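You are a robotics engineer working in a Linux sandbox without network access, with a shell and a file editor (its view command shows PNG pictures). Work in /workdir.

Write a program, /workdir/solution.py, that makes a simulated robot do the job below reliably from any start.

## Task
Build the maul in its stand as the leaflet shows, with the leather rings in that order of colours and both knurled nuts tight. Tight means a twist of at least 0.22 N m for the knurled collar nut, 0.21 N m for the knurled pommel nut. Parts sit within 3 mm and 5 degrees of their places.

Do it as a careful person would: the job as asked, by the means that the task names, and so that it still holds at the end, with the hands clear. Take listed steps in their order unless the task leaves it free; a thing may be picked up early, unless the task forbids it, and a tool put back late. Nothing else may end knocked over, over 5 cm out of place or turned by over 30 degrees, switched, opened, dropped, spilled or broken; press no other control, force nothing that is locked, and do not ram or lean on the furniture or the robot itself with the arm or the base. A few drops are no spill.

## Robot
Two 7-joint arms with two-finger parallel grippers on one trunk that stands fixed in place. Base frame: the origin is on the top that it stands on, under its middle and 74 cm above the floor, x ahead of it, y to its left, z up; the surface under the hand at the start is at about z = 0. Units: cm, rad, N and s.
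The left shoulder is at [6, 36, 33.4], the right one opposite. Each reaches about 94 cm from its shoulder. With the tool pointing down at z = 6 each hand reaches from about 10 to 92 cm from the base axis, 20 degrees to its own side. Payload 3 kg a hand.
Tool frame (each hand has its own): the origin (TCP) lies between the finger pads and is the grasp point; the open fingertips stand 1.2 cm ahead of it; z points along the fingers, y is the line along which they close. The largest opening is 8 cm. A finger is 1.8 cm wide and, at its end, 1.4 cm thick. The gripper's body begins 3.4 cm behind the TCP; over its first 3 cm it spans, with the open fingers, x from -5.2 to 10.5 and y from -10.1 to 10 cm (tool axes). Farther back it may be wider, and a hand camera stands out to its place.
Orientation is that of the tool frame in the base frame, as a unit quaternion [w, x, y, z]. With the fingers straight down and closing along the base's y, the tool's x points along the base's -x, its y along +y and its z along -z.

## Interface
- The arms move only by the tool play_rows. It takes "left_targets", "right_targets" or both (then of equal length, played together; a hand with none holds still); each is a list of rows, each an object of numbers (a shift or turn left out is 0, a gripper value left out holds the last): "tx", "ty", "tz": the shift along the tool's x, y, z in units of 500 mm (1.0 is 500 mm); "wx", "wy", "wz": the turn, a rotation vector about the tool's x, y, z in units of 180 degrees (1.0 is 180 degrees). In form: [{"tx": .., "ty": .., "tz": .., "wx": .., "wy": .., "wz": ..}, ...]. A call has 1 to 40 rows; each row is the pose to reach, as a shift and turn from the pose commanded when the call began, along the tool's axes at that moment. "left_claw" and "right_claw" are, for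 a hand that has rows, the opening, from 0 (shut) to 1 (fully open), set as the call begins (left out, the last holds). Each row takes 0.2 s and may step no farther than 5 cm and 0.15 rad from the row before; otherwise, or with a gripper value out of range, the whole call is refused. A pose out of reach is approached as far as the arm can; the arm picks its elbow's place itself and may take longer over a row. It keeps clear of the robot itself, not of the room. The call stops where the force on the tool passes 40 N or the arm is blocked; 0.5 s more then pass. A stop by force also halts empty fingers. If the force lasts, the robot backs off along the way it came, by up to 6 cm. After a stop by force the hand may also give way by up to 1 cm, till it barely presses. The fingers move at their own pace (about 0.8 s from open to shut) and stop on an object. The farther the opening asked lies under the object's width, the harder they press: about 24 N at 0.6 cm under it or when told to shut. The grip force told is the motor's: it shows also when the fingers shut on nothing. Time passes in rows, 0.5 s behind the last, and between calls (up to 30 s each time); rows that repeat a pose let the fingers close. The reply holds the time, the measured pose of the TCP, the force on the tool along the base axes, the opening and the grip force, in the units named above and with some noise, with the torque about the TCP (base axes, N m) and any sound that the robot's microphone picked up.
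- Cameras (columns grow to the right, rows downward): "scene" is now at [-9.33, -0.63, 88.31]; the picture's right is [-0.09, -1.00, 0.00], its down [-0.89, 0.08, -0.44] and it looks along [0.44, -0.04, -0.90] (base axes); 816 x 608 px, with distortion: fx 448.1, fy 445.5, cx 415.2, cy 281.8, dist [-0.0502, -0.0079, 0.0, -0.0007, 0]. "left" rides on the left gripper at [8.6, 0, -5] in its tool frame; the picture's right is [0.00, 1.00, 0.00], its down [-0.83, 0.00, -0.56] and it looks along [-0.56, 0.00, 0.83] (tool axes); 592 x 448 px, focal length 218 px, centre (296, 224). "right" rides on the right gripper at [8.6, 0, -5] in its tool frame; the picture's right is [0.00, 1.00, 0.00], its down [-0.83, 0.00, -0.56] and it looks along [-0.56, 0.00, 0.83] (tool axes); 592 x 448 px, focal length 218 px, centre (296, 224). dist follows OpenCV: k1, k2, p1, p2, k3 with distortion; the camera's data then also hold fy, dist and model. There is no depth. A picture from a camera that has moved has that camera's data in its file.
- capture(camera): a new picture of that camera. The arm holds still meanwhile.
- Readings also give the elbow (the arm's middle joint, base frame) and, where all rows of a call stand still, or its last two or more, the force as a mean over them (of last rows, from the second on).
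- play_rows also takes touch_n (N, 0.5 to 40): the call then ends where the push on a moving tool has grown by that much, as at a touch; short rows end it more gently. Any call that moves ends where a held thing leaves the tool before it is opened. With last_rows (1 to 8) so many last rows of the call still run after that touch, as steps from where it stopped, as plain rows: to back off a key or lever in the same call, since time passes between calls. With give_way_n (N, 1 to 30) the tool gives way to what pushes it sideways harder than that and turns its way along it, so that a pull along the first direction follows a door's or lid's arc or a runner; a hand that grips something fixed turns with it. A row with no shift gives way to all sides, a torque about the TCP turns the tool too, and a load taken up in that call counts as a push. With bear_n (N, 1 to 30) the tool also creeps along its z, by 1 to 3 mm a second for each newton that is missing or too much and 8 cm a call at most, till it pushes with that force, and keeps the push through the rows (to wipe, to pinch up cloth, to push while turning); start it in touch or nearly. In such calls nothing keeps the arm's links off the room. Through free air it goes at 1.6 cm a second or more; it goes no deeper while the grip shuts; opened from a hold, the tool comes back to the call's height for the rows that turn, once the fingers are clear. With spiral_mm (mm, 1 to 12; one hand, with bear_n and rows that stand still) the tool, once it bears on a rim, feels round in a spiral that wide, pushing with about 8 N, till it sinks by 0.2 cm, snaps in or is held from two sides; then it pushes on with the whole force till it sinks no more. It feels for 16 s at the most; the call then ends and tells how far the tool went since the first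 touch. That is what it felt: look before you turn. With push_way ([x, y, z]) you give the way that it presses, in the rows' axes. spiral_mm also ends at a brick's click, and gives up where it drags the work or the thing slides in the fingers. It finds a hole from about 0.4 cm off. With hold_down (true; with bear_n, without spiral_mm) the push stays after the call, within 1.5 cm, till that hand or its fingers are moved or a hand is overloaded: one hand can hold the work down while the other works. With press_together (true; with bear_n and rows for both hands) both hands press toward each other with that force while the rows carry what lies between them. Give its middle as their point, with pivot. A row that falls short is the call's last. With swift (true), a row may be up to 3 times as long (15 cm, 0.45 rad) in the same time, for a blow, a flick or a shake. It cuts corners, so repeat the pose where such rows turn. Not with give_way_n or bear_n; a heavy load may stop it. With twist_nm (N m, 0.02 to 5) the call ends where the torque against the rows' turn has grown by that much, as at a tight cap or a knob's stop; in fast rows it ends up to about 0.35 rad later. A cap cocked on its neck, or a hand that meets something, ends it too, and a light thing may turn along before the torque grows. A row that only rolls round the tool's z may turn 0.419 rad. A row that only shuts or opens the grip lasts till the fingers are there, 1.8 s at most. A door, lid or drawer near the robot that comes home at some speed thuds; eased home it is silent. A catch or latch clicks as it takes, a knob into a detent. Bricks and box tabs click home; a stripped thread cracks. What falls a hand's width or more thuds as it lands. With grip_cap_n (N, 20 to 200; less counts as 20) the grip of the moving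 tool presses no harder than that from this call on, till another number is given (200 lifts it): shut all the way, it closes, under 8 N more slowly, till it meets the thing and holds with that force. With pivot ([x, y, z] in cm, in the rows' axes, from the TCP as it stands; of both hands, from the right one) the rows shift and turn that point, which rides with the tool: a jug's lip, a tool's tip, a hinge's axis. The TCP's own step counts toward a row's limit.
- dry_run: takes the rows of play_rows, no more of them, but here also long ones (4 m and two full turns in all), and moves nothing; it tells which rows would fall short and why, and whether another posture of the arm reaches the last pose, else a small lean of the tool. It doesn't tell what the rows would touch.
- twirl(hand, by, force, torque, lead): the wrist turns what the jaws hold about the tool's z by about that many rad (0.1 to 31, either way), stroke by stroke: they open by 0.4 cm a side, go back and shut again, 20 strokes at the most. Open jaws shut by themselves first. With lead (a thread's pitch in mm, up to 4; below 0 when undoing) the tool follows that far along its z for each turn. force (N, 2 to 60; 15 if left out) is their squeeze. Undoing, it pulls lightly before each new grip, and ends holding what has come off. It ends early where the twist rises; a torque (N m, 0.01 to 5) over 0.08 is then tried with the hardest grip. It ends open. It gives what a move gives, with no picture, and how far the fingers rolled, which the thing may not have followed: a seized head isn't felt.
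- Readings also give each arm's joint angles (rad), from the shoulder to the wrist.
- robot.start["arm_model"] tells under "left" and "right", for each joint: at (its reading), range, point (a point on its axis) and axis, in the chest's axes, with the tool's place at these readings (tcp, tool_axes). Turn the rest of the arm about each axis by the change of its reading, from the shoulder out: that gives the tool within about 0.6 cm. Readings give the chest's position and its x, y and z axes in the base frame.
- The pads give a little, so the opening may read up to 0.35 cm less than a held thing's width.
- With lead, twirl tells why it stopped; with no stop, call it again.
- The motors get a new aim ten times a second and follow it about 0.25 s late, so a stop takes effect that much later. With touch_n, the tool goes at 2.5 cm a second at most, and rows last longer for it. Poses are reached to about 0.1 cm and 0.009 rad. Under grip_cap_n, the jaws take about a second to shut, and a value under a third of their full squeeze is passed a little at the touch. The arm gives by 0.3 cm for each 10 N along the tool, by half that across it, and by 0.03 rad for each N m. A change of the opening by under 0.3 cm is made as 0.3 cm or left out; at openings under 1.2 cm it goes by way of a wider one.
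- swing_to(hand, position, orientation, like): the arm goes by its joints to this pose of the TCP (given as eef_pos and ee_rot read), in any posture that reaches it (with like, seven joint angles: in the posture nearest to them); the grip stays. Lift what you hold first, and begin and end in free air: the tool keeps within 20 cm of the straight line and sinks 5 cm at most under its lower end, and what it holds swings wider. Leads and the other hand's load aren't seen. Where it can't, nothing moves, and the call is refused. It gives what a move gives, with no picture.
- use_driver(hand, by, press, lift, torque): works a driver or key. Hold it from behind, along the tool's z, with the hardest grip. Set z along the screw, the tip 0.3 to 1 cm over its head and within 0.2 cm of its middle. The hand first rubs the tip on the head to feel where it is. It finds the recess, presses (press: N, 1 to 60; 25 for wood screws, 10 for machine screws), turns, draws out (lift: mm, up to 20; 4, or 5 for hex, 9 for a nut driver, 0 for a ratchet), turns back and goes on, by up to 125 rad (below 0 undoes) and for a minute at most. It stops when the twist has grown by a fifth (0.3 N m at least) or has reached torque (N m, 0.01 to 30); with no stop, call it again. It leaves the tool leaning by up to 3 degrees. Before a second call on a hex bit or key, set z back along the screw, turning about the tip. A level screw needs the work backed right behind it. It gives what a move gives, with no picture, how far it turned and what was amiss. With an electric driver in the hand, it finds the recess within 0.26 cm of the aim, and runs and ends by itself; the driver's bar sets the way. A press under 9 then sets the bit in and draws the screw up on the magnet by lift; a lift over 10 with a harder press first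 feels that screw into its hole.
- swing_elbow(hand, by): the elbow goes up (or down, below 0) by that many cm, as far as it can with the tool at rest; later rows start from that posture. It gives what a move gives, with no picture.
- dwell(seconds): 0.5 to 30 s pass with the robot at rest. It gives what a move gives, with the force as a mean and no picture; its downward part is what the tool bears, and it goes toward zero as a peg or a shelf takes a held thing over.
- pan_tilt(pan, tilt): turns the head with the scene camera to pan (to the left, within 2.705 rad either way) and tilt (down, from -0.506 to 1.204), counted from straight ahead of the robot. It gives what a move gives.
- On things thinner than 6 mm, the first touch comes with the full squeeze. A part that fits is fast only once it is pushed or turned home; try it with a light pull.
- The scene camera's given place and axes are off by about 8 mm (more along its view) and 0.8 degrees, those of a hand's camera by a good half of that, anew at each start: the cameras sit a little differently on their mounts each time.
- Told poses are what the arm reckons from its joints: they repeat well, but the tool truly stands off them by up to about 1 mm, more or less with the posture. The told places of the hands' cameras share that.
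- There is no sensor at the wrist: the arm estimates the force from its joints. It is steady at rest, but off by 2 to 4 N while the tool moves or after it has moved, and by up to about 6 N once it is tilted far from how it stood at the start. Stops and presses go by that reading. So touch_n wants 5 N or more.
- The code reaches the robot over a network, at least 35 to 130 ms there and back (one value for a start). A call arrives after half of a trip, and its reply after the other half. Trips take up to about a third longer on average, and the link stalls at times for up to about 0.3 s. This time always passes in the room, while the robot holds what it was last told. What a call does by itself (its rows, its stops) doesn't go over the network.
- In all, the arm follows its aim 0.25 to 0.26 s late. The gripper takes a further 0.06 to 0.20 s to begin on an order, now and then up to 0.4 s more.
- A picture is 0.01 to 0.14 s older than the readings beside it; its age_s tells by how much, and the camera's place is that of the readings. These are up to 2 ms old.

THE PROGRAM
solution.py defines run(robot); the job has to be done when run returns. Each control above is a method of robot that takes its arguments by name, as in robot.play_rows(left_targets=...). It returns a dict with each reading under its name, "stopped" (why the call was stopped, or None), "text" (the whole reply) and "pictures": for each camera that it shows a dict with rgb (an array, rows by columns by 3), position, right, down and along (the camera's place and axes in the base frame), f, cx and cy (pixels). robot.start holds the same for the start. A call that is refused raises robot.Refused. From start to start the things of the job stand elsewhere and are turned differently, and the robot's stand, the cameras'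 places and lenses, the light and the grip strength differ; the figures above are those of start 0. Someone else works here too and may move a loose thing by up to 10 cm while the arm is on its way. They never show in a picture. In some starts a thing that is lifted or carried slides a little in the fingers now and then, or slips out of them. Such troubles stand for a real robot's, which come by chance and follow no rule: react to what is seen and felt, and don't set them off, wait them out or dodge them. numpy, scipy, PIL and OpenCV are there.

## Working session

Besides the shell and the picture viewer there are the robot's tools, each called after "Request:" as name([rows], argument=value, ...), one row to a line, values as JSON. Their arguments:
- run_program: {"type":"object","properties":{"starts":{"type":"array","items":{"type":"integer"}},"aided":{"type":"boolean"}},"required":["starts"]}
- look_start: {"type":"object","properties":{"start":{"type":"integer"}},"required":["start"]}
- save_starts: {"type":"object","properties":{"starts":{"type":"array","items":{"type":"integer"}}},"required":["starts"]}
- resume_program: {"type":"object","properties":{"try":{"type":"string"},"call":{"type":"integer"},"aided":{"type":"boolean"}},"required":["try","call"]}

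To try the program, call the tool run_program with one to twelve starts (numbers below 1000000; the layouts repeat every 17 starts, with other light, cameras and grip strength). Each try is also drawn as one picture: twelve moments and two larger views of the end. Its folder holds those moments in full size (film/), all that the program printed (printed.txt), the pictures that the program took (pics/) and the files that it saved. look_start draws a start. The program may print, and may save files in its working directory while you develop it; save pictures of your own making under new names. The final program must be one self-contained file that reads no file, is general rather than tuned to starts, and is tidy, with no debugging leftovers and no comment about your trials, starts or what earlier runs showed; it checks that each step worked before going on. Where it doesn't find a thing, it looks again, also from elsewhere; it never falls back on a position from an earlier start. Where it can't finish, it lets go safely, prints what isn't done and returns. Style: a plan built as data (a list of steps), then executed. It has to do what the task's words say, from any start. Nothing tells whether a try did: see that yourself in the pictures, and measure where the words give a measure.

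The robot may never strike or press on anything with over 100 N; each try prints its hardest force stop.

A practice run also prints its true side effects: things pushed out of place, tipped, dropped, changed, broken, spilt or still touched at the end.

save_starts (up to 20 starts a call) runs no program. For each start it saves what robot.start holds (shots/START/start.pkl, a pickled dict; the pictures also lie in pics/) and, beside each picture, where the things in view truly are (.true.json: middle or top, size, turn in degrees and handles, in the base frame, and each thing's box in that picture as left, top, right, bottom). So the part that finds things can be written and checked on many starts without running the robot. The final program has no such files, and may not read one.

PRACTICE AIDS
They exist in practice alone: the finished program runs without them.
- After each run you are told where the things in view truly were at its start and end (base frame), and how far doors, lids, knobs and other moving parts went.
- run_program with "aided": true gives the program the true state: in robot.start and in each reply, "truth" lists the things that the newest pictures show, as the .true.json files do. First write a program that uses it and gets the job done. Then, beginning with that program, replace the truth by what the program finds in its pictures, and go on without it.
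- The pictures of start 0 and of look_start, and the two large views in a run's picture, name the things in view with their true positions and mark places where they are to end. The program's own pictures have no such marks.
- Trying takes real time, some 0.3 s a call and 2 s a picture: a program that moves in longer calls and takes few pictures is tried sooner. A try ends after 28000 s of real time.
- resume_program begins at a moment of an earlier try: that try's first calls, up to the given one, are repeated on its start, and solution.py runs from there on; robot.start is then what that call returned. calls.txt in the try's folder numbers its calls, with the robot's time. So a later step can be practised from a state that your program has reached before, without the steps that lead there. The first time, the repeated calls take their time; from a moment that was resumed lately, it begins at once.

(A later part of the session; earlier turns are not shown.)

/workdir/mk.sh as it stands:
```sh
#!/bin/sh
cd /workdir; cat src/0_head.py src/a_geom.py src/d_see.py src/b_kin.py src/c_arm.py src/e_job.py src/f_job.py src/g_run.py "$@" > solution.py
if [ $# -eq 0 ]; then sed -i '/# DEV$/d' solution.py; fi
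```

```bash
cd /workdir && cat src/a_geom.py src/b_kin.py src/c_arm.py
```

```text
# ---------------------------------------------------------------- geometry

UP = np.array([0.0, 0.0, 1.0])
TOOL_DOWN = np.diag([-1.0, 1.0, -1.0])


def rot(vector):
    return Rotation.from_rotvec(vector).as_matrix()


def rotvec(matrix):
    return Rotation.from_matrix(matrix).as_rotvec()


def tool_axes(yaw, tilt=0.0):
    """Fingers down with the camera looking along yaw; tilt swings the fingers that way."""
    return rot([0, 0, yaw]) @ rot([0, -tilt, 0]) @ TOOL_DOWN


def heading(angle):
    return np.array([np.cos(angle), np.sin(angle), 0.0])


def bearing(vector):
    return float(np.arctan2(vector[1], vector[0]))


def wrap(angle, period=2 * np.pi):
    return (angle + period / 2) % period - period / 2


def at(point, z):
    return np.array([point[0], point[1], z], float)


def unit(vectors):
    return vectors / np.maximum(np.linalg.norm(vectors, axis=-1, keepdims=True), 1e-9)


def righting(direction):
    """The smallest turn that makes a direction point straight up."""
    return rot(unit(np.cross(direction, UP)) * np.arccos(np.clip(direction[..., 2:], -1, 1)))


def gap(a, b):
    """Distance between two points as seen from above."""
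    return float(np.hypot(a[0] - b[0], a[1] - b[1]))


def spokes(count):
    angles = np.arange(count) * 2 * np.pi / count
    return np.stack([np.cos(angles), np.sin(angles), np.zeros(count)], 1)


def level_grid(centre, half, step):
    """Points on a level rectangle around a centre, as rows along x and columns along y."""
    x, y = (step * np.arange(-round(h / step), round(h / step) + 1) for h in np.broadcast_to(half, 2))
    return np.stack(np.meshgrid(x, y, [0.0], indexing="ij"), -1)[:, :, 0] + centre


# ---------------------------------------------------------------- kinematics


class Chain:
    """Kinematics of one arm; every method takes one set of joint angles or a batch of them."""

    def __init__(self, model, chest, chest_axes):
        self.ref = np.array(model["at"])
        self.low, self.high = np.array(model["range"]).T
        self.points = np.array(model["point"]) @ chest_axes + chest
        self.axes = unit(np.array(model["axis"]) @ chest_axes)
        self.tcp = np.array(model["tcp"]) @ chest_axes + chest
        self.tool_ref = (np.array(model["tool_axes"]) @ chest_axes).T
        self.shoulder = self.points[0]
        self.skew = np.cross(np.eye(3), self.axes[:, None])

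    def links(self, q):
        """Turn and shift of each link from the reference posture, the fixed base first."""
        angle = (np.asarray(q) - self.ref)[..., None, None]
        own = np.eye(3) + np.sin(angle) * self.skew + (1 - np.cos(angle)) * (self.skew @ self.skew)
        moved = self.points[..., None] - own @ self.points[..., None]
        turns = np.zeros(angle.shape[:-3] + (8, 3, 3)) + np.eye(3)
        shifts = np.zeros(angle.shape[:-3] + (8, 3, 1))
        for j in range(7):
            turns[..., j + 1, :, :] = turns[..., j, :, :] @ own[..., j, :, :]
            shifts[..., j + 1, :, :] = shifts[..., j, :, :] + turns[..., j, :, :] @ moved[..., j, :, :]
        return turns, shifts[..., 0]

    def tool(self, q):
        turns, shifts = self.links(q)
        return turns[..., 7, :, :] @ self.tcp + shifts[..., 7, :], turns[..., 7, :, :] @ self.tool_ref

    def solve(self, q, pos, axes, rounds):
        """Smallest joint change that brings the tool to a pose; also the miss in cm and the agility."""
        for step in range(rounds + 1):
            turns, shifts = self.links(q)
            tcp = turns[:, 7] @ self.tcp + shifts[:, 7]
            twist = rotvec(axes @ (turns[:, 7] @ self.tool_ref).transpose(0, 2, 1))
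            error = np.concatenate([(pos - tcp) / 40, twist], 1)
            spin = (turns[:, :7] @ self.axes[..., None])[..., 0]
            lever = tcp[:, None] - (turns[:, :7] @ self.points[..., None])[..., 0] - shifts[:, :7]
            jacobian = np.concatenate([np.cross(spin, lever) / 40, spin], 2)
            square = jacobian.transpose(0, 2, 1) @ jacobian
            if step == rounds:
                return q, 40 * np.linalg.norm(error, axis=1), np.sqrt(np.abs(np.linalg.det(square)))
            change = (jacobian @ np.linalg.solve(square + 1e-3 * np.eye(6), error[..., None]))[..., 0]
            q = q + change / np.maximum(1, np.abs(change).max(1, keepdims=True) / 0.4)
            middle = (self.low[6] + self.high[6]) / 2
            if rounds > 10:
                q[:, 6] = middle + wrap(q[:, 6] - middle)
                q[:, :6] = np.clip(q[:, :6], self.low[:6] + 0.15, self.high[:6] - 0.15)

    def slack(self, q):
        """How far the joint nearest to an end stop is from it."""
        return np.minimum(q - self.low, self.high - q).min(-1)

    def seeds(self, pos, count, rng):
        """Elbow-up postures that face each of the given places, from plain to wide-swung."""
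        reach = np.repeat(pos - self.shoulder, count, 0)
        spread = np.tile(np.linspace(0, 1, count) ** 0.5, len(pos))[:, None]
        q = rng.uniform(-1, 1, (len(reach), 7)) * spread * [1.4, 0.9, 1.4, 0.6, 1.6, 0.7, 0.0]
        q += [0.0, 0.1, 0.0, 2.2, 0.0, 1.0, -0.8]
        q[:, 0] += np.arctan2(reach[:, 1], reach[:, 0]) * self.axes[0, 2]
        return q

    def body(self):
        """Balls that wrap the arm in its reference posture, as rows of link, centre and radius."""
        shoulder, _, upper_end, elbow, wrist, _, _ = self.points
        upper = unit(upper_end - shoulder)
        fore = self.axes[4] * np.sign(self.axes[4] @ (wrist - elbow))
        side, hinge, tool = self.axes[1], self.axes[3], self.tool_ref[:, 2]
        bend = self.axes[5] * np.sign(self.axes[0, 2])
        roll = self.tcp + ((wrist - self.tcp) @ tool) * tool
        balls = [(0, at(shoulder, z) + [x, y, 0], r) for x, y, z, r in
                 [(0, 0, 9, 8.9), (0, 0, 1, 8), (-8, 4, 2, 7), (-8, -4, 2, 7), (-6, 0, 8, 7)]]
        balls += [(1, at(shoulder, z), 6.2) for z in (16, 22)]
        for s in (-1, 1):
            balls += [(1, shoulder + s * 7.5 * side, 6.3), (1, shoulder + s * 3.5 * side - 7 * UP, 6.2),
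                      (2, shoulder + s * 3.5 * side + 7 * upper, 6.2), (3, elbow + s * 5.5 * hinge, 6.0),
                      (3, (elbow + shoulder + 25 * upper) / 2 + s * 3 * hinge, 6.0),
                      (4, (elbow + wrist - 30 * fore) / 2 + s * 3 * hinge, 6.0)]
        balls += [(2, shoulder + d * upper, 6.2) for d in (13, 19, 25)]
        balls += [(5, wrist - d * fore + s * bend, r) for d, s, r in
                  [(29, 0, 6.2), (23, 0, 6.2), (18, 3.5, 5.5), (12, 7.5, 4.5), (6, 8.5, 4.5), (0, 7.5, 5.8)]]
        balls += [(6, wrist + 0.5 * bend, 5.6), (6, (wrist + roll) / 2, 5.2)]
        balls += [(6, roll + d * tool, 5.0) for d in (-5, -1, 3, 7)]
        hand = [(0, y, z, 3.1) for y in (-7.8, -4, 0, 4, 7.8) for z in (-6, -9)]
        return balls + self.on_tool(hand + [(-3, 0, -7, 2.75), (0, 6, -13, 3.4), (0, -6, -13, 3.4)])

    def on_tool(self, balls):
        return [(7, self.tcp + self.tool_ref @ ball[:3], ball[3]) for ball in balls]

    def place(self, balls, q):
        """Centres of the balls in each posture, and their radii."""
        link, centres, radii = map(np.array, zip(*balls))
        turns, shifts = self.links(q)
        return np.einsum("...sij,sj->...si", turns[..., link, :, :], centres) + shifts[..., link, :], radii


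def ball_gaps(centres, radii, others, other_radii):
    """Smallest gap between two sets of balls, for each posture."""
    square = ((centres ** 2).sum(-1)[..., None] + (others ** 2).sum(-1)[..., None, :]
              - 2 * centres @ np.swapaxes(others, -1, -2))
    return (np.sqrt(np.maximum(square, 0)) - radii[:, None] - other_radii).min((-1, -2))


def find_way(nodes, free):
    """The nodes that lead from the first node to the second by free steps, with corners cut; or none."""
    costs = ((nodes[:, None] - nodes) ** 2).sum(2) + 0.2
    known = set()
    for _ in range(150):
        before = dijkstra(costs, indices=1, return_predecessors=True)[1]
        if before[0] < 0:
            break
        way = [0]
        while way[-1] != 1:
            way.append(before[way[-1]])
        for a, b in set(zip(way, way[1:])) - known:
            known.add((a, b))
            if not free(nodes[a], nodes[b]):
                costs[a, b] = costs[b, a] = np.inf
        if np.isfinite(costs[way[:-1], way[1:]]).all():
            stops = [0]
            while stops[-1] != 1:
                stops.append(next(b for b in way[::-1] if free(nodes[stops[-1]], nodes[b])))
            return list(nodes[stops[1:]])
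    return []


def solid(origin, yaw, faces):
    """A convex body from faces given as (outward normal, a point on the face) in its own axes."""
    turn = rot([0, 0, yaw])
    normals = unit(np.array([face[0] for face in faces], float)) @ turn.T
    points = np.array([face[1] for face in faces], float) @ turn.T + at(origin, 0)
    return normals, (normals * points).sum(1)


class Room:
    """What the arms keep clear of: upright posts (x, y, radius, top) and convex solids."""

    def __init__(self):
        self.posts = {}
        self.solids = {}

    def gaps(self, centres, radii, ignore=()):
        least = np.full(centres.shape[:-1], 50.0)
        for name, (x, y, radius, top) in self.posts.items():
            if name not in ignore:
                out, over = np.hypot(centres[..., 0] - x, centres[..., 1] - y) - radius, centres[..., 2] - top
                outside = np.hypot(np.maximum(out, 0), np.maximum(over, 0))
                least = np.minimum(least, outside + np.minimum(np.maximum(out, over), 0))
        for name, (normals, offsets) in self.solids.items():
            if name not in ignore:
                least = np.minimum(least, (centres @ normals.T - offsets).max(-1))
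        return (least - radii).min(-1)

# ---------------------------------------------------------------- moving an arm


class Retry(Exception):
    """A step went wrong in a way that a fresh attempt may cure."""


@dataclass
class Load:
    """A part between the fingers, with its foot and its axes in the tool's axes."""

    part: Part
    foot: np.ndarray
    axes: np.ndarray

    @property
    def balls(self):
        heights = np.arange(min(self.part.height / 2, 1.5), self.part.height, 1.5)
        return [(*(self.foot + z * self.axes[:, 2]), max(self.part.radius, 2.0 * (z < 2))) for z in heights]


class Arm:
    """One arm: its readings, the pose last commanded, and motions that are checked before they run."""

    SELF_MARGIN = 2.5  # nearer than this to the robot's own body, the controller may refuse
    FINGER = [(0.4, 0.7, 0.5, 0.8), (-0.4, 0.7, 0.5, 0.8), (0, 1, -0.9, 1.2), (0, 1.7, -2.4, 1.4)]
    CAMERA = [(9.2, 0, -5.8, 2.0), (6.2, 0, -7.7, 1.6), (3.8, 0, -8.8, 1.6)]

    def __init__(self, robot, readings, name, room):
        self.robot, self.readings, self.name, self.room = robot, readings, name, room
        self.chain = Chain(readings["arm_model"][name], np.array(readings["chest position"]),
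                           np.array(readings["chest axes"]))
        self.balls = self.chain.body()
        self.rng = np.random.default_rng(0)
        self.aim = self.pos, self.axes
        self.other = None
        self.parking = None  # the posture in which it keeps out of the other arm's way
        self.visited = []    # postures that its swings have passed through
        self.load = None
        self.views = []      # its camera's views of the stand
        self.mount = np.zeros(6)
        self.axis = None     # where this arm reckons the middle of the stand to be

    @property
    def pos(self):
        return np.array(self.readings[self.name + "_eef_pos"], float)

    @property
    def axes(self):
        return Rotation.from_quat(np.roll(self.readings[self.name + "_ee_rot"], -1)).as_matrix()

    @property
    def joints(self):
        return np.array(self.readings[self.name + "_joint angles"], float)

    @property
    def width(self):
        return self.readings[self.name + "_width"]

    @property
    def moment(self):
        return np.array(self.readings[self.name + "_moment"], float)

    @property
    def is_parked(self):
        return self.parking is not None and np.abs(self.joints - self.parking).max() < 0.3

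    @property
    def load_pose(self):
        """The foot and the axes of the held part, in the base frame."""
        return self.pos + self.axes @ self.load.foot, self.axes @ self.load.axes

    def hold(self, part, foot, axes):
        self.load = Load(part, (foot - self.pos) @ self.axes, self.axes.T @ axes)

    def send(self, control, **arguments):
        try:
            reply = getattr(self.robot, control)(**arguments)
        except self.robot.Refused as refusal:
            raise Retry(f"{control} was refused: {refusal}") from None
        self.readings.update(reply)
        return reply

    def look(self):
        return View(self.send("capture", camera=self.name)["pictures"][self.name], self.mount)

    # Rows

    def rows(self, poses):
        pos, axes = self.aim
        keys = ("tx", "ty", "tz", "wx", "wy", "wz")
        return [dict(zip(keys, map(float, [*((p - pos) @ axes / 50), *(rotvec(axes.T @ a) / np.pi)])))
                for p, a in poses]

    def follow(self, poses, opening=None, **options):
        """Play the poses as rows; true if the last one was reached with no stop."""
        if opening is not None:
            options[self.name + "_claw"] = float(np.clip(opening / 8, 0, 1))
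        for first in range(0, len(poses), 40):
            batch = poses[first:first + 40]
            reply = self.send("play_rows", **{self.name + "_targets": self.rows(batch)}, **options)
            pos, axes = batch[-1]
            turned = np.linalg.norm(rotvec(axes.T @ self.axes)) < 0.02
            short = "out of reach" in reply["text"] or np.linalg.norm(pos - self.pos) > 0.8
            if reply["stopped"] or short or "bear_n" in options:
                self.aim = self.pos, axes if turned else self.axes
                return False
            self.aim = pos, axes
        return True

    def line(self, pos, axes=None, pace=4.0, **options):
        """Move straight to a pose, easing in and out, by at most pace cm a row."""
        start, start_axes = self.aim
        turn = rotvec(start_axes.T @ (start_axes if axes is None else axes))
        count = int(np.ceil(np.pi / 2 * max(np.linalg.norm(pos - start) / pace, np.linalg.norm(turn) / 0.13, 0.1)))
        shares = (1 - np.cos(np.pi * np.arange(1, count + 1) / count)) / 2
        return self.follow([(start + s * (pos - start), start_axes @ rot(s * turn)) for s in [*shares, 1.0]],
                           **options)

    def reach(self, pos, axes=None, **options):
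        if not self.line(pos, axes, **options):
            raise Retry(f"the {self.name} hand was held up on its way")

    def grip(self, opening, **options):
        self.follow([self.aim] * 2, opening, **options)

    # Clearance and planning

    def clearance(self, q, opening=None, ignore=(), other=None):
        """Gaps that the arm and its load keep from the room and from the robot itself, in each posture."""
        half = (self.width if opening is None else opening) / 2
        low = [(x, s * (half + y), z, r) for s in (-1, 1) for x, y, z, r in self.FINGER]
        low += self.load.balls if self.load else []
        balls = self.balls + self.chain.on_tool(self.CAMERA + low)
        link, number = np.array([ball[0] for ball in balls]), np.arange(len(balls))
        centres, radii = self.chain.place(balls, q)
        others = self.other.chain.place(self.other.balls, self.other.joints if other is None else other)
        moving, far, near = link >= 2, link >= 6, link <= 1
        high = moving & (number < len(balls) - len(low))
        return np.array([np.minimum(self.room.gaps(centres[:, moving], radii[moving], ignore),
                                    (centres[:, high, 2] - radii[high]).min(1) + 1.0),
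                         np.minimum(ball_gaps(centres[:, moving], radii[moving], *others),
                                    ball_gaps(centres[:, far], radii[far], centres[:, near], radii[near]))])

    def trace(self, q, pos, axes, opening, ignore):
        """Follow tool paths from postures as the controller would: end postures and the worst margins."""
        worst = np.inf
        for step in range(pos.shape[1]):
            q, miss, agility = self.chain.solve(q, pos[:, step], axes[:, step], 4)
            gaps = np.where(miss < 0.3, self.clearance(q, opening, ignore, self.other.parking), -50)
            worst = np.minimum(worst, [*gaps, self.chain.slack(q), agility])
        return q, worst

    def rank(self, paths, opening=None, ignore=(), bias=0.0, seeds=10):
        """Ways to run the given tool paths, best first, as (merit, path number, first posture)."""
        pos = np.array([[p for p, _ in path] for path in paths])
        axes = np.array([[a for _, a in path] for path in paths])
        number = np.repeat(np.arange(len(paths)), seeds)
        q = self.chain.seeds(pos[:, -1], seeds, self.rng)
        q, miss, _ = self.chain.solve(q, pos[number, -1], axes[number, -1], 30)
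        q, number = q[miss < 0.05], number[miss < 0.05]
        if not len(q):
            return []
        q, (room, body, slack, agility) = self.trace(q, pos[number, ::-1], axes[number, ::-1], opening, ignore)
        tightest = np.minimum(room, body - self.SELF_MARGIN)
        merit = (np.minimum(tightest, 1.5) + 0.4 * np.minimum(tightest, 4.0) + 4 * np.minimum(slack, 0.35)
                 + 2 * np.minimum(agility, 0.6) - 0.5 * np.abs(q[:, 4]) - 0.5 * np.abs(wrap(q[:, 2]))
                 - 0.1 * np.abs(q - self.joints).max(1) + (np.zeros(len(paths)) + bias)[number])
        good = np.flatnonzero((room > 0) & (body > 0.3) & (slack > 0.1) & (agility > 0.08))
        return [(merit[i], number[i], q[i]) for i in good[np.argsort(-merit[good])]]

    def can_follow(self, path, opening=None, ignore=()):
        """Whether the tool path can be run from the present posture."""
        _, (room, body, slack, _) = self.trace(self.joints[None], np.array([[p for p, _ in path]]),
                                               np.array([[a for _, a in path]]), opening, ignore)
        if min(room[0], body[0]) < -0.3 or slack[0] < 0.03:
            return False
        return "every row is in reach" in self.send("dry_run", **{self.name + "_targets": self.rows(path)})["text"]

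    def route(self, goal):
        """Postures leading to the goal, found among random ones that keep the hand high and its load upright."""
        ends = np.array([self.joints, goal])
        plumb = self.load.axes[:, 2] if self.load else -UP

        def lean(q):
            return np.arccos(np.clip(self.chain.tool(q)[1][:, 2] @ plumb, -1, 1))

        def margins(q):
            pos, axes = self.chain.tool(q)
            lowest = pos[:, 2] + np.minimum(axes[:, 2] @ self.load.foot if self.load else 0, -1.5)
            return np.array([*self.clearance(q), lowest])

        def allowed(q):
            from_ends = np.abs(q[:, None] - ends).max(2)
            wanted = np.minimum((at_ends + from_ends).min(2) - 0.4, [[2.5], [1.5 * self.SELF_MARGIN], [5.0]])
            return (margins(q) > wanted).all(0) & (lean(q) < steepest) & (self.chain.slack(q) > -0.02)

        def free(a, b):
            return allowed(np.linspace(a, b, int(np.abs(a - b).max() / 0.04) + 2)).all()

        at_ends = margins(ends)[:, None]
        steepest = max(0.17 if self.load and self.load.part is CORE else 1.1, lean(ends).max() + 0.1)
        if free(*ends):
            return [goal]
        q = ends[0] + np.clip(self.rng.uniform(-0.25, 1.25, (800, 1)), 0, 1) * (ends[1] - ends[0])
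        spread, shake = self.rng.uniform(0, 1, (len(q), 1)), self.rng.normal(0, 0.3, (2, *q.shape))
        pos, axes = self.chain.tool(q + spread * shake[0])
        pos += spread * self.rng.uniform(-0.5, 0.5, spread.shape) * (pos - self.chain.shoulder)
        pos[:, 2] = self.rng.uniform(12 + (self.load.part.grip if self.load else 0), 48, len(q))
        q = self.chain.solve(q + spread * shake[1], pos, righting(axes @ plumb) @ axes, 10)[0]
        q = np.array([*q, *self.visited[-20:]])
        return find_way(np.concatenate([ends, q[allowed(q)]]), free)

    def swing(self, goal, pose=None):
        """Travel by the joints to a posture, in legs short enough to keep to the route; true if there is a way."""
        stops = [self.joints]
        for posture in self.route(goal):
            for legs in range(1, 8):
                way = self.chain.tool(np.linspace(stops[-1], posture, 2 * legs + 1))[0]
                bulge = way[1::2] - (way[:-1:2] + way[2::2]) / 2
                if np.linalg.norm(bulge, axis=1).max() < 9 and bulge[:, 2].min() > -3:
                    break
            stops += list(np.linspace(stops[-1], posture, legs + 1)[1:])
        self.visited += stops[:-1]
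        for posture in stops[1:]:
            pos, axes = pose if pose is not None and posture is stops[-1] else self.chain.tool(posture)
            orientation = np.roll(Rotation.from_matrix(axes).as_quat(), 1)
            try:
                reply = self.send("swing_to", hand=self.name, position=pos.tolist(),
                                  orientation=orientation.tolist(), like=posture.tolist())
            except Retry:
                return False
            if reply["stopped"] or np.linalg.norm(self.pos - pos) > 1.0:
                self.aim = self.pos, self.axes
                raise Retry(f"the {self.name} arm was stopped on its way: {reply['stopped'] or 'it fell short'}")
            self.aim = pos, axes
        return len(stops) > 1
```

```bash
cd /workdir && cp -r src src_076 && sh mk.sh && python3 -c "import ast;ast.parse(open('solution.py').read())" && grep -n "DEV\|pickle\|open(\|truth" solution.py | head; grep -n "print(" solution.py | cut -c1-160; wc -l solution.py; md5sum solution.py
```

```text
1588:            print(f"The {step.part.name} is wrung with the hardest grip, but a twist of {step.twist} N m was not felt.")
1741:                print(f"{trouble}; trying again")
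1758:                print(f"{trouble}; trying again")
1765:    print("Not done: " + ", ".join(map(str, undone)) if undone else "The maul is built.")
1765 solution.py
d5fec6e287140c953025e5b4e9d68225  solution.py
```

Request:
run_program(starts=[612,613,615,616,618,619,621,622,624,625,627,628])

```text
start 612: the program ran to its end; ended at 1398 s after 789 calls; force stops 0; side effects: none; picture: runs/076_start612/film.png
truly, at the start (base frame, cm): maul core middle [30.3, 16.9, 10.2], turned 70.0 degrees; wide brass washer middle [44.1, -8.5, 0.4], turned 63.0 degrees; nylon head middle [38.2, 22.6, 3.0], turned -61.0 degrees; black leather ring middle [14.9, -12.7, 0.5], turned 159.0 degrees; cream leather ring middle [24.5, 0.2, 0.5], turned 126.0 degrees; brown leather ring middle [26.0, 10.8, 0.5], turned 7.0 degrees; brown leather ring middle [19.3, -28.4, 0.5], turned 69.0 degrees; red leather ring middle [23.0, -15.9, 0.5], turned 45.0 degrees; brown leather ring middle [44.2, -22.1, 0.5], turned 121.0 degrees; brown leather ring middle [52.0, -22.7, 0.5], turned 121.0 degrees; cream leather ring middle [31.1, -23.6, 0.5], turned -59.0 degrees; black leather ring middle [42.9, -33.8, 0.5], turned -157.0 degrees; butt plate middle [17.6, 13.6, 0.4], turned 105.0 degrees; knurled collar nut middle [35.1, -7.6, 0.8], turned 37.0 degrees; knurled pommel nut middle [43.4, 10.4, 1.1], turned 75.0 degrees; maul leaflet middle [60.4, 4.5, 13.3], turned -90.0 degrees
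truly, at the end (base frame, cm): nylon head middle [36.1, 4.5, 6.0], turned -48.0 degrees; black leather ring middle [36.0, 4.5, 11.1], turned -127.0 degrees; cream leather ring middle [36.0, 4.5, 18.1], turned 138.0 degrees; brown leather ring middle [36.0, 4.5, 14.1], turned 98.0 degrees; brown leather ring middle [36.0, 4.5, 16.1], turned -38.0 degrees; red leather ring middle [36.0, 4.5, 15.1], turned 29.0 degrees; brown leather ring middle [36.0, 4.5, 17.1], turned 134.0 degrees; brown leather ring middle [36.0, 4.5, 13.1], turned -118.0 degrees; cream leather ring middle [36.0, 4.5, 12.1], turned -13.0 degrees; black leather ring middle [36.0, 4.5, 19.1], turned -84.0 degrees; butt plate middle [36.0, 4.5, 20.0], turned 104.0 degrees; knurled collar nut middle [36.0, 4.5, 9.8], turned -43.0 degrees; knurled pommel nut middle [36.0, 4.5, 21.5], turned 149.0 degrees
the nylon head is not where it was seen; trying again
the brown leather ring has slid in the fingers; trying again
The maul is built.

start 613: the program ran to its end; ended at 1189 s after 640 calls; force stops 0; side effects: none; picture: runs/076_start613/film.png
truly, at the start (base frame, cm): maul core middle [59.9, 31.3, 10.2], turned -16.0 degrees; wide brass washer middle [42.9, 25.7, 0.4], turned 9.0 degrees; nylon head middle [14.1, 20.8, 3.0], turned 160.0 degrees; black leather ring middle [26.9, 2.3, 0.5], turned 98.0 degrees; cream leather ring middle [27.4, 31.3, 0.5], turned -12.0 degrees; brown leather ring middle [31.0, -24.6, 0.5], turned 38.0 degrees; brown leather ring middle [26.9, -13.1, 0.5], turned 7.0 degrees; red leather ring middle [9.8, -21.8, 0.5], turned 72.0 degrees; brown leather ring middle [44.0, 0.7, 0.5], turned -72.0 degrees; brown leather ring middle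 [36.7, -7.0, 0.5], turned 100.0 degrees; cream leather ring middle [16.4, 7.3, 0.5], turned 80.0 degrees; black leather ring middle [41.2, -23.3, 0.5], turned 101.0 degrees; butt plate middle [28.1, 15.9, 0.4], turned 44.0 degrees; knurled collar nut middle [29.4, 24.6, 0.8], turned 118.0 degrees; knurled pommel nut middle [34.8, 16.3, 1.1], turned -174.0 degrees; maul leaflet middle [61.0, -0.6, 13.3], turned -92.0 degrees
truly, at the end (base frame, cm): maul core middle [36.0, 4.5, 11.4], turned -89.0 degrees; nylon head middle [35.9, 4.5, 6.0], turned -75.0 degrees; black leather ring middle [36.0, 4.5, 11.1], turned 145.0 degrees; cream leather ring middle [36.0, 4.5, 18.1], turned -84.0 degrees; brown leather ring middle [36.0, 4.5, 17.1], turned 87.0 degrees; brown leather ring middle [36.0, 4.5, 16.1], turned 55.0 degrees; red leather ring middle [36.0, 4.5, 15.1], turned 30.0 degrees; brown leather ring middle [36.0, 4.5, 13.1], turned 8.0 degrees; brown leather ring middle [36.0, 4.5, 14.1], turned 120.0 degrees; cream leather ring middle [36.0, 4.5, 12.1], turned 72.0 degrees; black leather ring middle [36.0, 4.5, 19.1], turned 15.0 degrees; butt plate middle [36.0, 4.5, 19.9], turned 19.0 degrees; knurled collar nut middle [36.0, 4.5, 9.8], turned 55.0 degrees; knurled pommel nut middle [36.0, 4.5, 21.4], turned 153.0 degrees
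The maul is built.

start 615: the program ran to its end; ended at 1204 s after 630 calls; force stops 0; side effects: none; picture: runs/076_start615/film.png
truly, at the start (base frame, cm): maul core middle [48.1, 28.1, 10.2], turned -66.0 degrees; wide brass washer middle [43.1, 8.9, 0.4], turned -110.0 degrees; nylon head middle [16.0, 22.0, 3.0], turned -4.0 degrees; black leather ring middle [43.3, -4.5, 0.5], turned 80.0 degrees; cream leather ring middle [27.8, -10.2, 0.5], turned -105.0 degrees; brown leather ring middle [43.2, -21.6, 0.5], turned 3.0 degrees; brown leather ring middle [31.1, -33.7, 0.5], turned 71.0 degrees; red leather ring middle [12.2, -8.8, 0.5], turned 14.0 degrees; brown leather ring middle [24.9, -3.8, 0.5], turned 69.0 degrees; brown leather ring middle [15.6, 4.4, 0.5], turned -171.0 degrees; cream leather ring middle [28.1, 5.1, 0.5], turned 71.0 degrees; black leather ring middle [42.3, 2.7, 0.5], turned 180.0 degrees; butt plate middle [19.2, 10.7, 0.4], turned -65.0 degrees; knurled collar nut middle [32.9, 16.0, 0.8], turned 140.0 degrees; knurled pommel nut middle [37.3, 22.5, 1.1], turned 149.0 degrees; maul leaflet middle [59.4, -2.8, 13.3], turned -93.0 degrees
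truly, at the end (base frame, cm): maul core middle [36.0, 4.5, 11.4], turned -150.0 degrees; nylon head middle [36.0, 4.6, 6.0], turned 105.0 degrees; black leather ring middle [35.9, 4.5, 19.1], turned -173.0 degrees; cream leather ring middle [36.0, 4.5, 12.1], turned -117.0 degrees; brown leather ring middle [35.9, 4.5, 17.1], turned -69.0 degrees; brown leather ring middle [36.0, 4.5, 14.1], turned -3.0 degrees; red leather ring middle [36.0, 4.5, 15.1], turned 18.0 degrees; brown leather ring middle [35.9, 4.5, 16.1], turned -33.0 degrees; brown leather ring middle [36.0, 4.5, 13.1], turned 165.0 degrees; cream leather ring middle [35.9, 4.5, 18.1], turned 58.0 degrees; black leather ring middle [36.0, 4.5, 11.1], turned -103.0 degrees; butt plate middle [36.0, 4.5, 20.0], turned 26.0 degrees; knurled collar nut middle [36.0, 4.5, 9.8], turned 121.0 degrees; knurled pommel nut middle [36.0, 4.5, 21.5], turned 101.0 degrees
The maul is built.

start 616: the program ran to its end; ended at 1201 s after 609 calls; force stops 0; side effects: none; picture: runs/076_start616/film.png
truly, at the start (base frame, cm): maul core middle [37.3, 19.5, 10.2], turned -43.0 degrees; wide brass washer middle [27.7, -14.3, 0.4], turned -155.0 degrees; nylon head middle [24.0, 28.8, 3.0], turned -92.0 degrees; black leather ring middle [42.9, 0.8, 0.5], turned 95.0 degrees; cream leather ring middle [17.6, -16.7, 0.5], turned -14.0 degrees; brown leather ring middle [36.1, -10.3, 0.5], turned -82.0 degrees; brown leather ring middle [37.0, -3.5, 0.5], turned 8.0 degrees; red leather ring middle [24.6, 0.2, 0.5], turned -109.0 degrees; brown leather ring middle [34.6, -20.5, 0.5], turned 169.0 degrees; brown leather ring middle [36.3, -33.2, 0.5], turned -179.0 degrees; cream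 leather ring middle [45.0, -9.0, 0.5], turned 24.0 degrees; black leather ring middle [40.3, -27.8, 0.5], turned 176.0 degrees; butt plate middle [45.5, 29.2, 0.4], turned 20.0 degrees; knurled collar nut middle [23.3, 13.5, 0.8], turned -74.0 degrees; knurled pommel nut middle [39.4, 30.4, 1.1], turned -118.0 degrees; maul leaflet middle [59.0, -5.0, 13.3], turned -89.0 degrees
truly, at the end (base frame, cm): maul core middle [36.0, 4.5, 11.4], turned 31.0 degrees; nylon head middle [36.1, 4.4, 6.0], turned -30.0 degrees; black leather ring middle [36.0, 4.5, 19.1], turned 170.0 degrees; cream leather ring middle [36.0, 4.5, 18.1], turned 18.0 degrees; brown leather ring middle [36.0, 4.5, 14.1], turned -45.0 degrees; brown leather ring middle [36.0, 4.5, 13.1], turned 27.0 degrees; red leather ring middle [36.0, 4.5, 15.1], turned 164.0 degrees; brown leather ring middle [36.0, 4.5, 16.1], turned -144.0 degrees; brown leather ring middle [36.0, 4.5, 17.1], turned -75.0 degrees; cream leather ring middle [36.0, 4.5, 12.1], turned -63.0 degrees; black leather ring middle [36.0, 4.5, 11.1], turned 59.0 degrees; butt plate middle [36.0, 4.5, 20.0], turned -38.0 degrees; knurled collar nut middle [36.0, 4.5, 9.8], turned -48.0 degrees; knurled pommel nut middle [36.0, 4.5, 21.5], turned -134.0 degrees
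The maul is built.

start 618: the program ran to its end; ended at 1169 s after 626 calls; force stops 0; side effects: none; picture: runs/076_start618/film.png
truly, at the start (base frame, cm): maul core middle [23.0, 22.8, 10.2], turned -39.0 degrees; wide brass washer middle [45.6, 26.1, 0.4], turned 154.0 degrees; nylon head middle [32.8, 20.1, 3.0], turned 11.0 degrees; black leather ring middle [35.2, -18.9, 0.5], turned 141.0 degrees; cream leather ring middle [57.5, -22.1, 0.5], turned -121.0 degrees; brown leather ring middle [46.4, 3.8, 0.5], turned -151.0 degrees; brown leather ring middle [26.3, 7.0, 0.5], turned 178.0 degrees; red leather ring middle [40.1, 14.5, 0.5], turned -32.0 degrees; brown leather ring middle [18.0, 8.1, 0.5], turned -177.0 degrees; brown leather ring middle [27.6, -5.9, 0.5], turned 92.0 degrees; cream leather ring middle [27.7, 1.0, 0.5], turned 81.0 degrees; black leather ring middle [40.3, -9.7, 0.5], turned -67.0 degrees; butt plate middle [46.6, 13.9, 0.4], turned -46.0 degrees; knurled collar nut middle [24.9, -15.5, 0.8], turned -125.0 degrees; knurled pommel nut middle [22.0, 15.5, 1.1], turned 79.0 degrees; maul leaflet middle [61.5, 5.7, 13.3], turned -91.0 degrees
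truly, at the end (base frame, cm): maul core middle [36.0, 4.5, 11.4], turned -88.0 degrees; nylon head middle [36.0, 4.5, 6.0], turned 17.0 degrees; black leather ring middle [36.0, 4.5, 11.1], turned 128.0 degrees; cream leather ring middle [36.0, 4.5, 18.1], turned -44.0 degrees; brown leather ring middle [36.0, 4.5, 17.1], turned -161.0 degrees; brown leather ring middle [36.0, 4.5, 14.1], turned -105.0 degrees; red leather ring middle [36.0, 4.5, 15.1], turned -57.0 degrees; brown leather ring middle [36.0, 4.5, 13.1], turned 139.0 degrees; brown leather ring middle [36.0, 4.5, 16.1], turned 97.0 degrees; cream leather ring middle [36.0, 4.5, 12.1], turned 102.0 degrees; black leather ring middle [36.0, 4.5, 19.1], turned -66.0 degrees; butt plate middle [36.0, 4.5, 19.9], turned -135.0 degrees; knurled collar nut middle [36.0, 4.5, 9.8], turned 166.0 degrees; knurled pommel nut middle [36.0, 4.5, 21.4], turned 161.0 degrees
the brown leather ring is not where it was seen; trying again
The maul is built.

start 619: the program ran to its end; ended at 1226 s after 657 calls; force stops 0; side effects: none; picture: runs/076_start619/film.png
truly, at the start (base frame, cm): maul core middle [38.1, 32.3, 10.2], turned -179.0 degrees; wide brass washer middle [43.7, 3.0, 0.4], turned -160.0 degrees; nylon head middle [31.9, 23.4, 3.0], turned 40.0 degrees; black leather ring middle [23.6, 13.4, 0.5], turned 14.0 degrees; cream leather ring middle [19.2, 21.5, 0.5], turned 10.0 degrees; brown leather ring middle [56.8, -28.5, 0.5], turned -153.0 degrees; brown leather ring middle [35.0, -6.6, 0.5], turned -113.0 degrees; red leather ring middle [26.5, 5.8, 0.5], turned -19.0 degrees; brown leather ring middle [26.4, -4.4, 0.5], turned -171.0 degrees; brown leather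 ring middle [43.2, -8.6, 0.5], turned -16.0 degrees; cream leather ring middle [23.1, -18.8, 0.5], turned -20.0 degrees; black leather ring middle [36.9, -21.7, 0.5], turned -62.0 degrees; butt plate middle [43.9, 39.0, 0.4], turned -118.0 degrees; knurled collar nut middle [43.7, 25.6, 0.8], turned -91.0 degrees; knurled pommel nut middle [46.9, 32.4, 1.1], turned -121.0 degrees; maul leaflet middle [59.5, 7.1, 13.3], turned -91.0 degrees
truly, at the end (base frame, cm): nylon head middle [36.0, 4.5, 6.0], turned 15.0 degrees; black leather ring middle [36.0, 4.5, 19.1], turned 0.0 degrees; cream leather ring middle [36.0, 4.5, 18.1], turned 12.0 degrees; brown leather ring middle [36.0, 4.5, 13.1], turned -13.0 degrees; brown leather ring middle [36.0, 4.5, 16.1], turned -96.0 degrees; red leather ring middle [36.0, 4.5, 15.1], turned 44.0 degrees; brown leather ring middle [36.0, 4.5, 14.1], turned -168.0 degrees; brown leather ring middle [36.0, 4.5, 17.1], turned 107.0 degrees; cream leather ring middle [36.0, 4.5, 12.1], turned 16.0 degrees; black leather ring middle [36.0, 4.5, 11.1], turned -130.0 degrees; butt plate middle [36.0, 4.5, 20.0], turned -162.0 degrees; knurled collar nut middle [36.0, 4.5, 9.8], turned -30.0 degrees; knurled pommel nut middle [36.0, 4.5, 21.5], turned -175.0 degrees
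The maul is built.

start 621: the program ran to its end; ended at 1520 s after 770 calls; force stops 0; side effects: none; picture: runs/076_start621/film.png
truly, at the start (base frame, cm): maul core middle [34.9, 22.8, 10.2], turned 114.0 degrees; wide brass washer middle [17.7, 24.8, 0.4], turned -93.0 degrees; nylon head middle [22.5, 38.4, 3.0], turned -94.0 degrees; black leather ring middle [30.2, 15.8, 0.5], turned 97.0 degrees; cream leather ring middle [13.5, -13.6, 0.5], turned 42.0 degrees; brown leather ring middle [20.3, -15.7, 0.5], turned -29.0 degrees; brown leather ring middle [26.3, -23.5, 0.5], turned 67.0 degrees; red leather ring middle [14.2, 8.8, 0.5], turned 50.0 degrees; brown leather ring middle [-1.1, -16.6, 0.5], turned 7.0 degrees; brown leather ring middle [36.0, -12.6, 0.5], turned 82.0 degrees; cream leather ring middle [17.2, 0.8, 0.5], turned 111.0 degrees; black leather ring middle [28.6, -6.8, 0.5], turned -80.0 degrees; butt plate middle [39.5, 32.3, 0.4], turned 141.0 degrees; knurled collar nut middle [26.3, 25.2, 0.8], turned -86.0 degrees; knurled pommel nut middle [24.3, 20.0, 1.1], turned 78.0 degrees; maul leaflet middle [50.4, 4.5, 13.3], turned -90.0 degrees
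truly, at the end (base frame, cm): maul core middle [26.0, 4.5, 11.4], turned 151.0 degrees; nylon head middle [26.1, 4.5, 6.0], turned -104.0 degrees; black leather ring middle [26.0, 4.5, 19.1], turned 141.0 degrees; cream leather ring middle [26.0, 4.5, 12.1], turned 60.0 degrees; brown leather ring middle [26.0, 4.5, 16.1], turned -11.0 degrees; brown leather ring middle [26.0, 4.5, 13.1], turned 69.0 degrees; red leather ring middle [26.0, 4.5, 15.1], turned 21.0 degrees; brown leather ring middle [26.0, 4.5, 17.1], turned -20.0 degrees; brown leather ring middle [26.0, 4.5, 14.1], turned -7.0 degrees; cream leather ring middle [26.0, 4.5, 18.1], turned 129.0 degrees; black leather ring middle [26.0, 4.5, 11.1], turned -58.0 degrees; butt plate middle [26.0, 4.5, 19.9], turned 112.0 degrees; knurled collar nut middle [26.0, 4.5, 9.8], turned 65.0 degrees; knurled pommel nut middle [26.0, 4.5, 21.4], turned 38.0 degrees
the core has slipped out of the fingers; trying again
the core has slipped out of the fingers; trying again
the collar nut is not where it was seen; trying again
no hand can get at the brown leather ring; trying again
no brown leather ring is to be seen; trying again
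The maul is built.

start 622: the program ran to its end; ended at 1327 s after 702 calls; force stops 0; side effects: none; picture: runs/076_start622/film.png
truly, at the start (base frame, cm): maul core middle [43.9, 28.8, 10.2], turned 56.0 degrees; wide brass washer middle [34.9, -13.8, 0.4], turned -29.0 degrees; nylon head middle [13.8, 25.7, 3.0], turned -164.0 degrees; black leather ring middle [11.7, -7.1, 0.5], turned 30.0 degrees; cream leather ring middle [34.2, 12.7, 0.5], turned -151.0 degrees; brown leather ring middle [22.9, -1.0, 0.5], turned -46.0 degrees; brown leather ring middle [45.2, 2.1, 0.5], turned -146.0 degrees; red leather ring middle [46.8, -32.2, 0.5], turned 86.0 degrees; brown leather ring middle [38.8, -20.7, 0.5], turned -13.0 degrees; brown leather ring middle [25.5, -30.2, 0.5], turned -27.0 degrees; cream leather ring middle [32.8, -34.9, 0.5], turned -156.0 degrees; black leather ring middle [38.2, -6.3, 0.5], turned 139.0 degrees; butt plate middle [19.2, 15.3, 0.4], turned -31.0 degrees; knurled collar nut middle [33.9, 18.9, 0.8], turned -15.0 degrees; knurled pommel nut middle [27.1, 8.4, 1.1], turned -103.0 degrees; letter m type middle [43.0, -49.5, 1.3], turned -90.0 degrees
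truly, at the end (base frame, cm): maul core middle [36.0, 4.5, 11.4], turned 90.0 degrees; nylon head middle [36.0, 4.5, 6.0], turned -165.0 degrees; black leather ring middle [36.0, 4.4, 11.1], turned -10.0 degrees; cream leather ring middle [36.0, 4.5, 12.1], turned 136.0 degrees; brown leather ring middle [36.0, 4.5, 17.1], turned -151.0 degrees; brown leather ring middle [35.9, 4.5, 14.1], turned -84.0 degrees; red leather ring middle [36.0, 4.5, 15.1], turned 152.0 degrees; brown leather ring middle [36.0, 4.5, 16.1], turned 49.0 degrees; brown leather ring middle [36.0, 4.5, 13.1], turned -25.0 degrees; cream leather ring middle [36.0, 4.5, 18.1], turned -79.0 degrees; black leather ring middle [36.0, 4.5, 19.1], turned 170.0 degrees; butt plate middle [36.0, 4.5, 20.0], turned -29.0 degrees; knurled collar nut middle [36.0, 4.5, 9.8], turned 2.0 degrees; knurled pommel nut middle [36.0, 4.5, 21.4], turned -55.0 degrees
The maul is built.

start 624: the program ran to its end; ended at 1608 s after 858 calls; force stops 0; side effects: none; picture: runs/076_start624/film.png
truly, at the start (base frame, cm): maul core middle [34.5, 27.0, 10.2], turned -167.0 degrees; wide brass washer middle [27.3, 11.7, 0.4], turned -77.0 degrees; nylon head middle [39.2, 45.7, 3.0], turned -146.0 degrees; black leather ring middle [22.3, 24.4, 0.5], turned -170.0 degrees; cream leather ring middle [17.6, 7.7, 0.5], turned -69.0 degrees; brown leather ring middle [44.8, 13.7, 0.5], turned -34.0 degrees; brown leather ring middle [42.1, -22.7, 0.5], turned 68.0 degrees; red leather ring middle [35.6, -18.3, 0.5], turned 147.0 degrees; brown leather ring middle [44.0, 25.5, 0.5], turned -79.0 degrees; brown leather ring middle [34.8, 3.3, 0.5], turned -111.0 degrees; cream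 leather ring middle [22.9, -10.9, 0.5], turned 32.0 degrees; black leather ring middle [38.6, -6.4, 0.5], turned 171.0 degrees; butt plate middle [28.5, 4.0, 0.4], turned 137.0 degrees; knurled collar nut middle [28.3, 19.1, 0.8], turned 168.0 degrees; knurled pommel nut middle [22.5, 42.2, 1.1], turned 120.0 degrees; maul leaflet middle [58.8, 18.1, 13.3], turned -90.0 degrees
truly, at the end (base frame, cm): nylon head middle [36.0, 14.5, 6.0], turned -87.0 degrees; black leather ring middle [36.1, 14.5, 19.1], turned 177.0 degrees; cream leather ring middle [36.1, 14.5, 18.1], turned -113.0 degrees; brown leather ring middle [36.1, 14.5, 17.1], turned 27.0 degrees; brown leather ring middle [36.1, 14.5, 16.1], turned 68.0 degrees; red leather ring middle [36.1, 14.5, 15.1], turned 118.0 degrees; brown leather ring middle [36.0, 14.5, 13.1], turned -166.0 degrees; brown leather ring middle [36.1, 14.5, 14.1], turned -139.0 degrees; cream leather ring middle [36.0, 14.5, 12.1], turned 107.0 degrees; black leather ring middle [36.0, 14.5, 11.1], turned 157.0 degrees; butt plate middle [36.0, 14.5, 19.9], turned 102.0 degrees; knurled collar nut middle [36.0, 14.5, 9.8], turned -104.0 degrees; knurled pommel nut middle [36.0, 14.5, 21.4], turned -50.0 degrees
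the nylon head is not where it was seen; trying again
the nylon head has slipped out of the fingers; trying again
the nylon head is not where it was seen; trying again
no hand can get at the nylon head; trying again
no hand can get at the nylon head; trying again
no nylon head is to be seen; trying again
the collar nut has slipped out of the fingers; trying again
no hand can get at the brown leather ring; trying again
the brown leather ring is not where it was seen; trying again
no brown leather ring is to be seen; trying again
the butt plate has slipped out of the fingers; trying again
The maul is built.

start 625: the program ran to its end; ended at 1264 s after 669 calls; force stops 0; side effects: none; picture: runs/076_start625/film.png
truly, at the start (base frame, cm): maul core middle [37.0, 26.2, 10.2], turned 7.0 degrees; wide brass washer middle [44.9, 21.1, 0.4], turned -127.0 degrees; nylon head middle [30.8, 37.4, 3.0], turned 87.0 degrees; black leather ring middle [30.5, -11.7, 0.5], turned 30.0 degrees; cream leather ring middle [20.7, 11.0, 0.5], turned 89.0 degrees; brown leather ring middle [40.1, -14.4, 0.5], turned -7.0 degrees; brown leather ring middle [36.0, -21.1, 0.5], turned -59.0 degrees; red leather ring middle [36.5, 15.0, 0.5], turned -42.0 degrees; brown leather ring middle [16.7, -4.2, 0.5], turned -60.0 degrees; brown leather ring middle [55.2, -26.8, 0.5], turned 163.0 degrees; cream leather ring middle [44.8, -5.9, 0.5], turned 107.0 degrees; black leather ring middle [24.4, -11.9, 0.5], turned -55.0 degrees; butt plate middle [27.1, 5.6, 0.4], turned 13.0 degrees; knurled collar nut middle [14.2, 7.4, 0.8], turned -67.0 degrees; knurled pommel nut middle [47.9, 10.3, 1.1], turned -163.0 degrees; maul leaflet middle [61.2, 2.7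, 13.3], turned -90.0 degrees
truly, at the end (base frame, cm): nylon head middle [36.0, 4.5, 6.0], turned 180.0 degrees; black leather ring middle [36.0, 4.5, 19.1], turned 77.0 degrees; cream leather ring middle [36.0, 4.5, 18.1], turned -164.0 degrees; brown leather ring middle [36.0, 4.5, 16.1], turned 44.0 degrees; brown leather ring middle [36.0, 4.5, 17.1], turned -27.0 degrees; red leather ring middle [36.0, 4.5, 15.1], turned -54.0 degrees; brown leather ring middle [36.0, 4.5, 14.1], turned -43.0 degrees; brown leather ring middle [36.0, 4.5, 13.1], turned -148.0 degrees; cream leather ring middle [36.0, 4.5, 12.1], turned -162.0 degrees; black leather ring middle [36.0, 4.5, 11.1], turned -52.0 degrees; butt plate middle [36.0, 4.5, 19.9], turned 75.0 degrees; knurled collar nut middle [36.0, 4.5, 9.8], turned -139.0 degrees; knurled pommel nut middle [36.0, 4.5, 21.4], turned 98.0 degrees
the fingers missed the collar nut; trying again
The maul is built.

start 627: the program ran to its end; ended at 1365 s after 743 calls; force stops 0; side effects: none; picture: runs/076_start627/film.png
truly, at the start (base frame, cm): maul core middle [51.3, 42.7, 10.2], turned 137.0 degrees; wide brass washer middle [33.6, 29.6, 0.4], turned 159.0 degrees; nylon head middle [41.0, 39.5, 3.0], turned -56.0 degrees; black leather ring middle [48.2, -28.4, 0.5], turned -9.0 degrees; cream leather ring middle [28.1, 13.2, 0.5], turned 6.0 degrees; brown leather ring middle [39.3, -1.1, 0.5], turned -1.0 degrees; brown leather ring middle [17.8, 5.7, 0.5], turned -98.0 degrees; red leather ring middle [31.1, -9.4, 0.5], turned -123.0 degrees; brown leather ring middle [45.3, 9.1, 0.5], turned -109.0 degrees; brown leather ring middle [42.0, -8.4, 0.5], turned -74.0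 degrees; cream leather ring middle [39.2, -16.2, 0.5], turned 3.0 degrees; black leather ring middle [32.9, -18.4, 0.5], turned 121.0 degrees; butt plate middle [33.4, 19.4, 0.4], turned 163.0 degrees; knurled collar nut middle [21.5, 22.0, 0.8], turned -149.0 degrees; knurled pommel nut middle [23.9, 38.6, 1.1], turned -78.0 degrees; maul leaflet middle [60.7, 10.4, 13.3], turned -89.0 degrees
truly, at the end (base frame, cm): nylon head middle [36.0, 9.5, 6.0], turned -149.0 degrees; black leather ring middle [36.0, 9.5, 19.1], turned 51.0 degrees; cream leather ring middle [36.0, 9.5, 12.1], turned 81.0 degrees; brown leather ring middle [36.0, 9.5, 13.1], turned 30.0 degrees; brown leather ring middle [35.9, 9.5, 17.1], turned -98.0 degrees; red leather ring middle [35.9, 9.5, 15.1], turned -91.0 degrees; brown leather ring middle [35.9, 9.5, 14.1], turned -139.0 degrees; brown leather ring middle [35.9, 9.5, 16.1], turned -28.0 degrees; cream leather ring middle [35.9, 9.5, 18.1], turned 33.0 degrees; black leather ring middle [36.0, 9.5, 11.1], turned -178.0 degrees; butt plate middle [36.0, 9.5, 19.9], turned 133.0 degrees; knurled collar nut middle [36.0, 9.5, 9.8], turned -165.0 degrees; knurled pommel nut middle [36.0, 9.5, 21.4], turned 158.0 degrees
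the pommel nut has slid in the fingers; trying again
The maul is built.

start 628: the program ran to its end; ended at 1435 s after 809 calls; force stops 0; side effects: none; picture: runs/076_start628/film.png
truly, at the start (base frame, cm): maul core middle [25.0, 52.8, 10.2], turned -45.0 degrees; wide brass washer middle [35.3, 70.4, 0.4], turned 66.0 degrees; black leather ring middle [39.4, 23.4, 0.5], turned 54.0 degrees; cream leather ring middle [37.9, 6.4, 0.5], turned 169.0 degrees; brown leather ring middle [27.2, 39.6, 0.5], turned -50.0 degrees; brown leather ring middle [41.9, 17.0, 0.5], turned -24.0 degrees; brown leather ring middle [41.7, 50.8, 0.5], turned -127.0 degrees; brown leather ring middle [30.5, 28.3, 0.5], turned -105.0 degrees; cream leather ring middle [57.6, 14.8, 0.5], turned -126.0 degrees; black leather ring middle [13.6, 19.4, 0.5], turned 3.0 degrees; butt plate middle [38.5, 60.5, 0.4], turned 2.0 degrees; knurled collar nut middle [39.4, 32.7, 0.8], turned -146.0 degrees; knurled pommel nut middle [42.8, 70.7, 1.1], turned 150.0 degrees; maul leaflet middle [56.9, 45.5, 13.3], turned -85.0 degrees; letter m type middle [43.0, -9.5, 1.3], turned -90.0 degrees; blank spacer middle [35.0, -3.5, 1.1], turned -90.0 degrees
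truly, at the end (base frame, cm): nylon head middle [35.9, 44.4, 6.0], turned 90.0 degrees; black leather ring middle [35.9, 44.5, 19.1], turned -94.0 degrees; cream leather ring middle [36.0, 44.5, 18.1], turned 126.0 degrees; brown leather ring middle [36.0, 44.5, 14.1], turned -80.0 degrees; brown leather ring middle [36.0, 44.5, 13.1], turned -80.0 degrees; red leather ring middle [35.9, 44.5, 15.1], turned -89.0 degrees; brown leather ring middle [35.9, 44.5, 16.1], turned -72.0 degrees; brown leather ring middle [35.9, 44.5, 17.1], turned 9.0 degrees; cream leather ring middle [36.0, 44.5, 12.1], turned -27.0 degrees; black leather ring middle [36.0, 44.5, 11.1], turned -115.0 degrees; butt plate middle [35.9, 44.5, 20.0], turned 169.0 degrees; knurled collar nut middle [36.0, 44.5, 9.8], turned 47.0 degrees; knurled pommel nut middle [36.0, 44.5, 21.5], turned 73.0 degrees; name stamp leaflet middle [60.4, -29.5, 13.3], turned -90.0 degrees
the left arm was stopped on its way: stopped (left hand): the held thing left the tool; the commanded pose is now the measured one; trying again
the left arm was stopped on its way: stopped (left hand): the held thing left the tool; the commanded pose is now the measured one; trying again
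The maul is built.
```

```bash
cd /workdir && md5sum solution.py && ls runs/076_start612 && for d in runs/076_start*; do echo "== $d: $(wc -l < $d/calls.txt) calls; $(tail -1 $d/printed.txt)"; done; head -c 900 runs/076_start612/calls.txt; echo; grep -il "thud" runs/076_start*/*.txt | head
```

```text
d5fec6e287140c953025e5b4e9d68225  solution.py
calls.txt
film
film.png
pics
printed.txt
solution.py
== runs/076_start612: 789 calls; The maul is built.
== runs/076_start613: 640 calls; The maul is built.
== runs/076_start615: 630 calls; The maul is built.
== runs/076_start616: 609 calls; The maul is built.
== runs/076_start618: 626 calls; The maul is built.
== runs/076_start619: 657 calls; The maul is built.
== runs/076_start621: 769 calls; The maul is built.
== runs/076_start622: 702 calls; The maul is built.
== runs/076_start624: 858 calls; The maul is built.
== runs/076_start625: 669 calls; The maul is built.
== runs/076_start627: 743 calls; The maul is built.
== runs/076_start628: 809 calls; The maul is built.
1 1.4 s play_rows
2 2.5 s play_rows
3 4.2 s swing_to
4 6.8 s swing_to
5 9.5 s swing_to
6 11.4 s swing_to
7 12.7 s pan_tilt
8 12.7 s capture
9 15.8 s swing_to
10 18.5 s swing_to
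11 20.4 s swing_to
12 22.6 s swing_to
13 22.7 s capture
14 26.5 s swing_to
15 26.6 s capture
16 33.2 s swing_to
17 34.5 s swing_to
18 34.6 s capture
19 36.3 s swing_to
20 37.7 s swing_to
21 37.8 s capture
22 40.0 s swing_to
23 40.0 s capture
24 42.9 s swing_to
25 45.3 s swing_to
26 48.3 s swing_to
27 50.6 s swing_to
28 51.9 s swing_to
29 52.0 s capture
30 53.9 s swing_to
31 54.0 s capture
32 57.0 s swing_to
33 57.0 s capture
34 62.9 s swing_to
35 63.0 s capture
36 64.5 s swing_to
37 64.6 s capture
38 66.9 s swing_to
39 69.7 s swing_to
40 72.2 s swing_to
41 73.3 s pan_tilt
42 73.4 s capture
43 78.2 s swing_to
44 81.0 s swing_to
45 84.3 s swing_to
46 84.3 s dry_run
47 86.7 s play_rows
48 86.8 s capture
49 89.1 s pla
```

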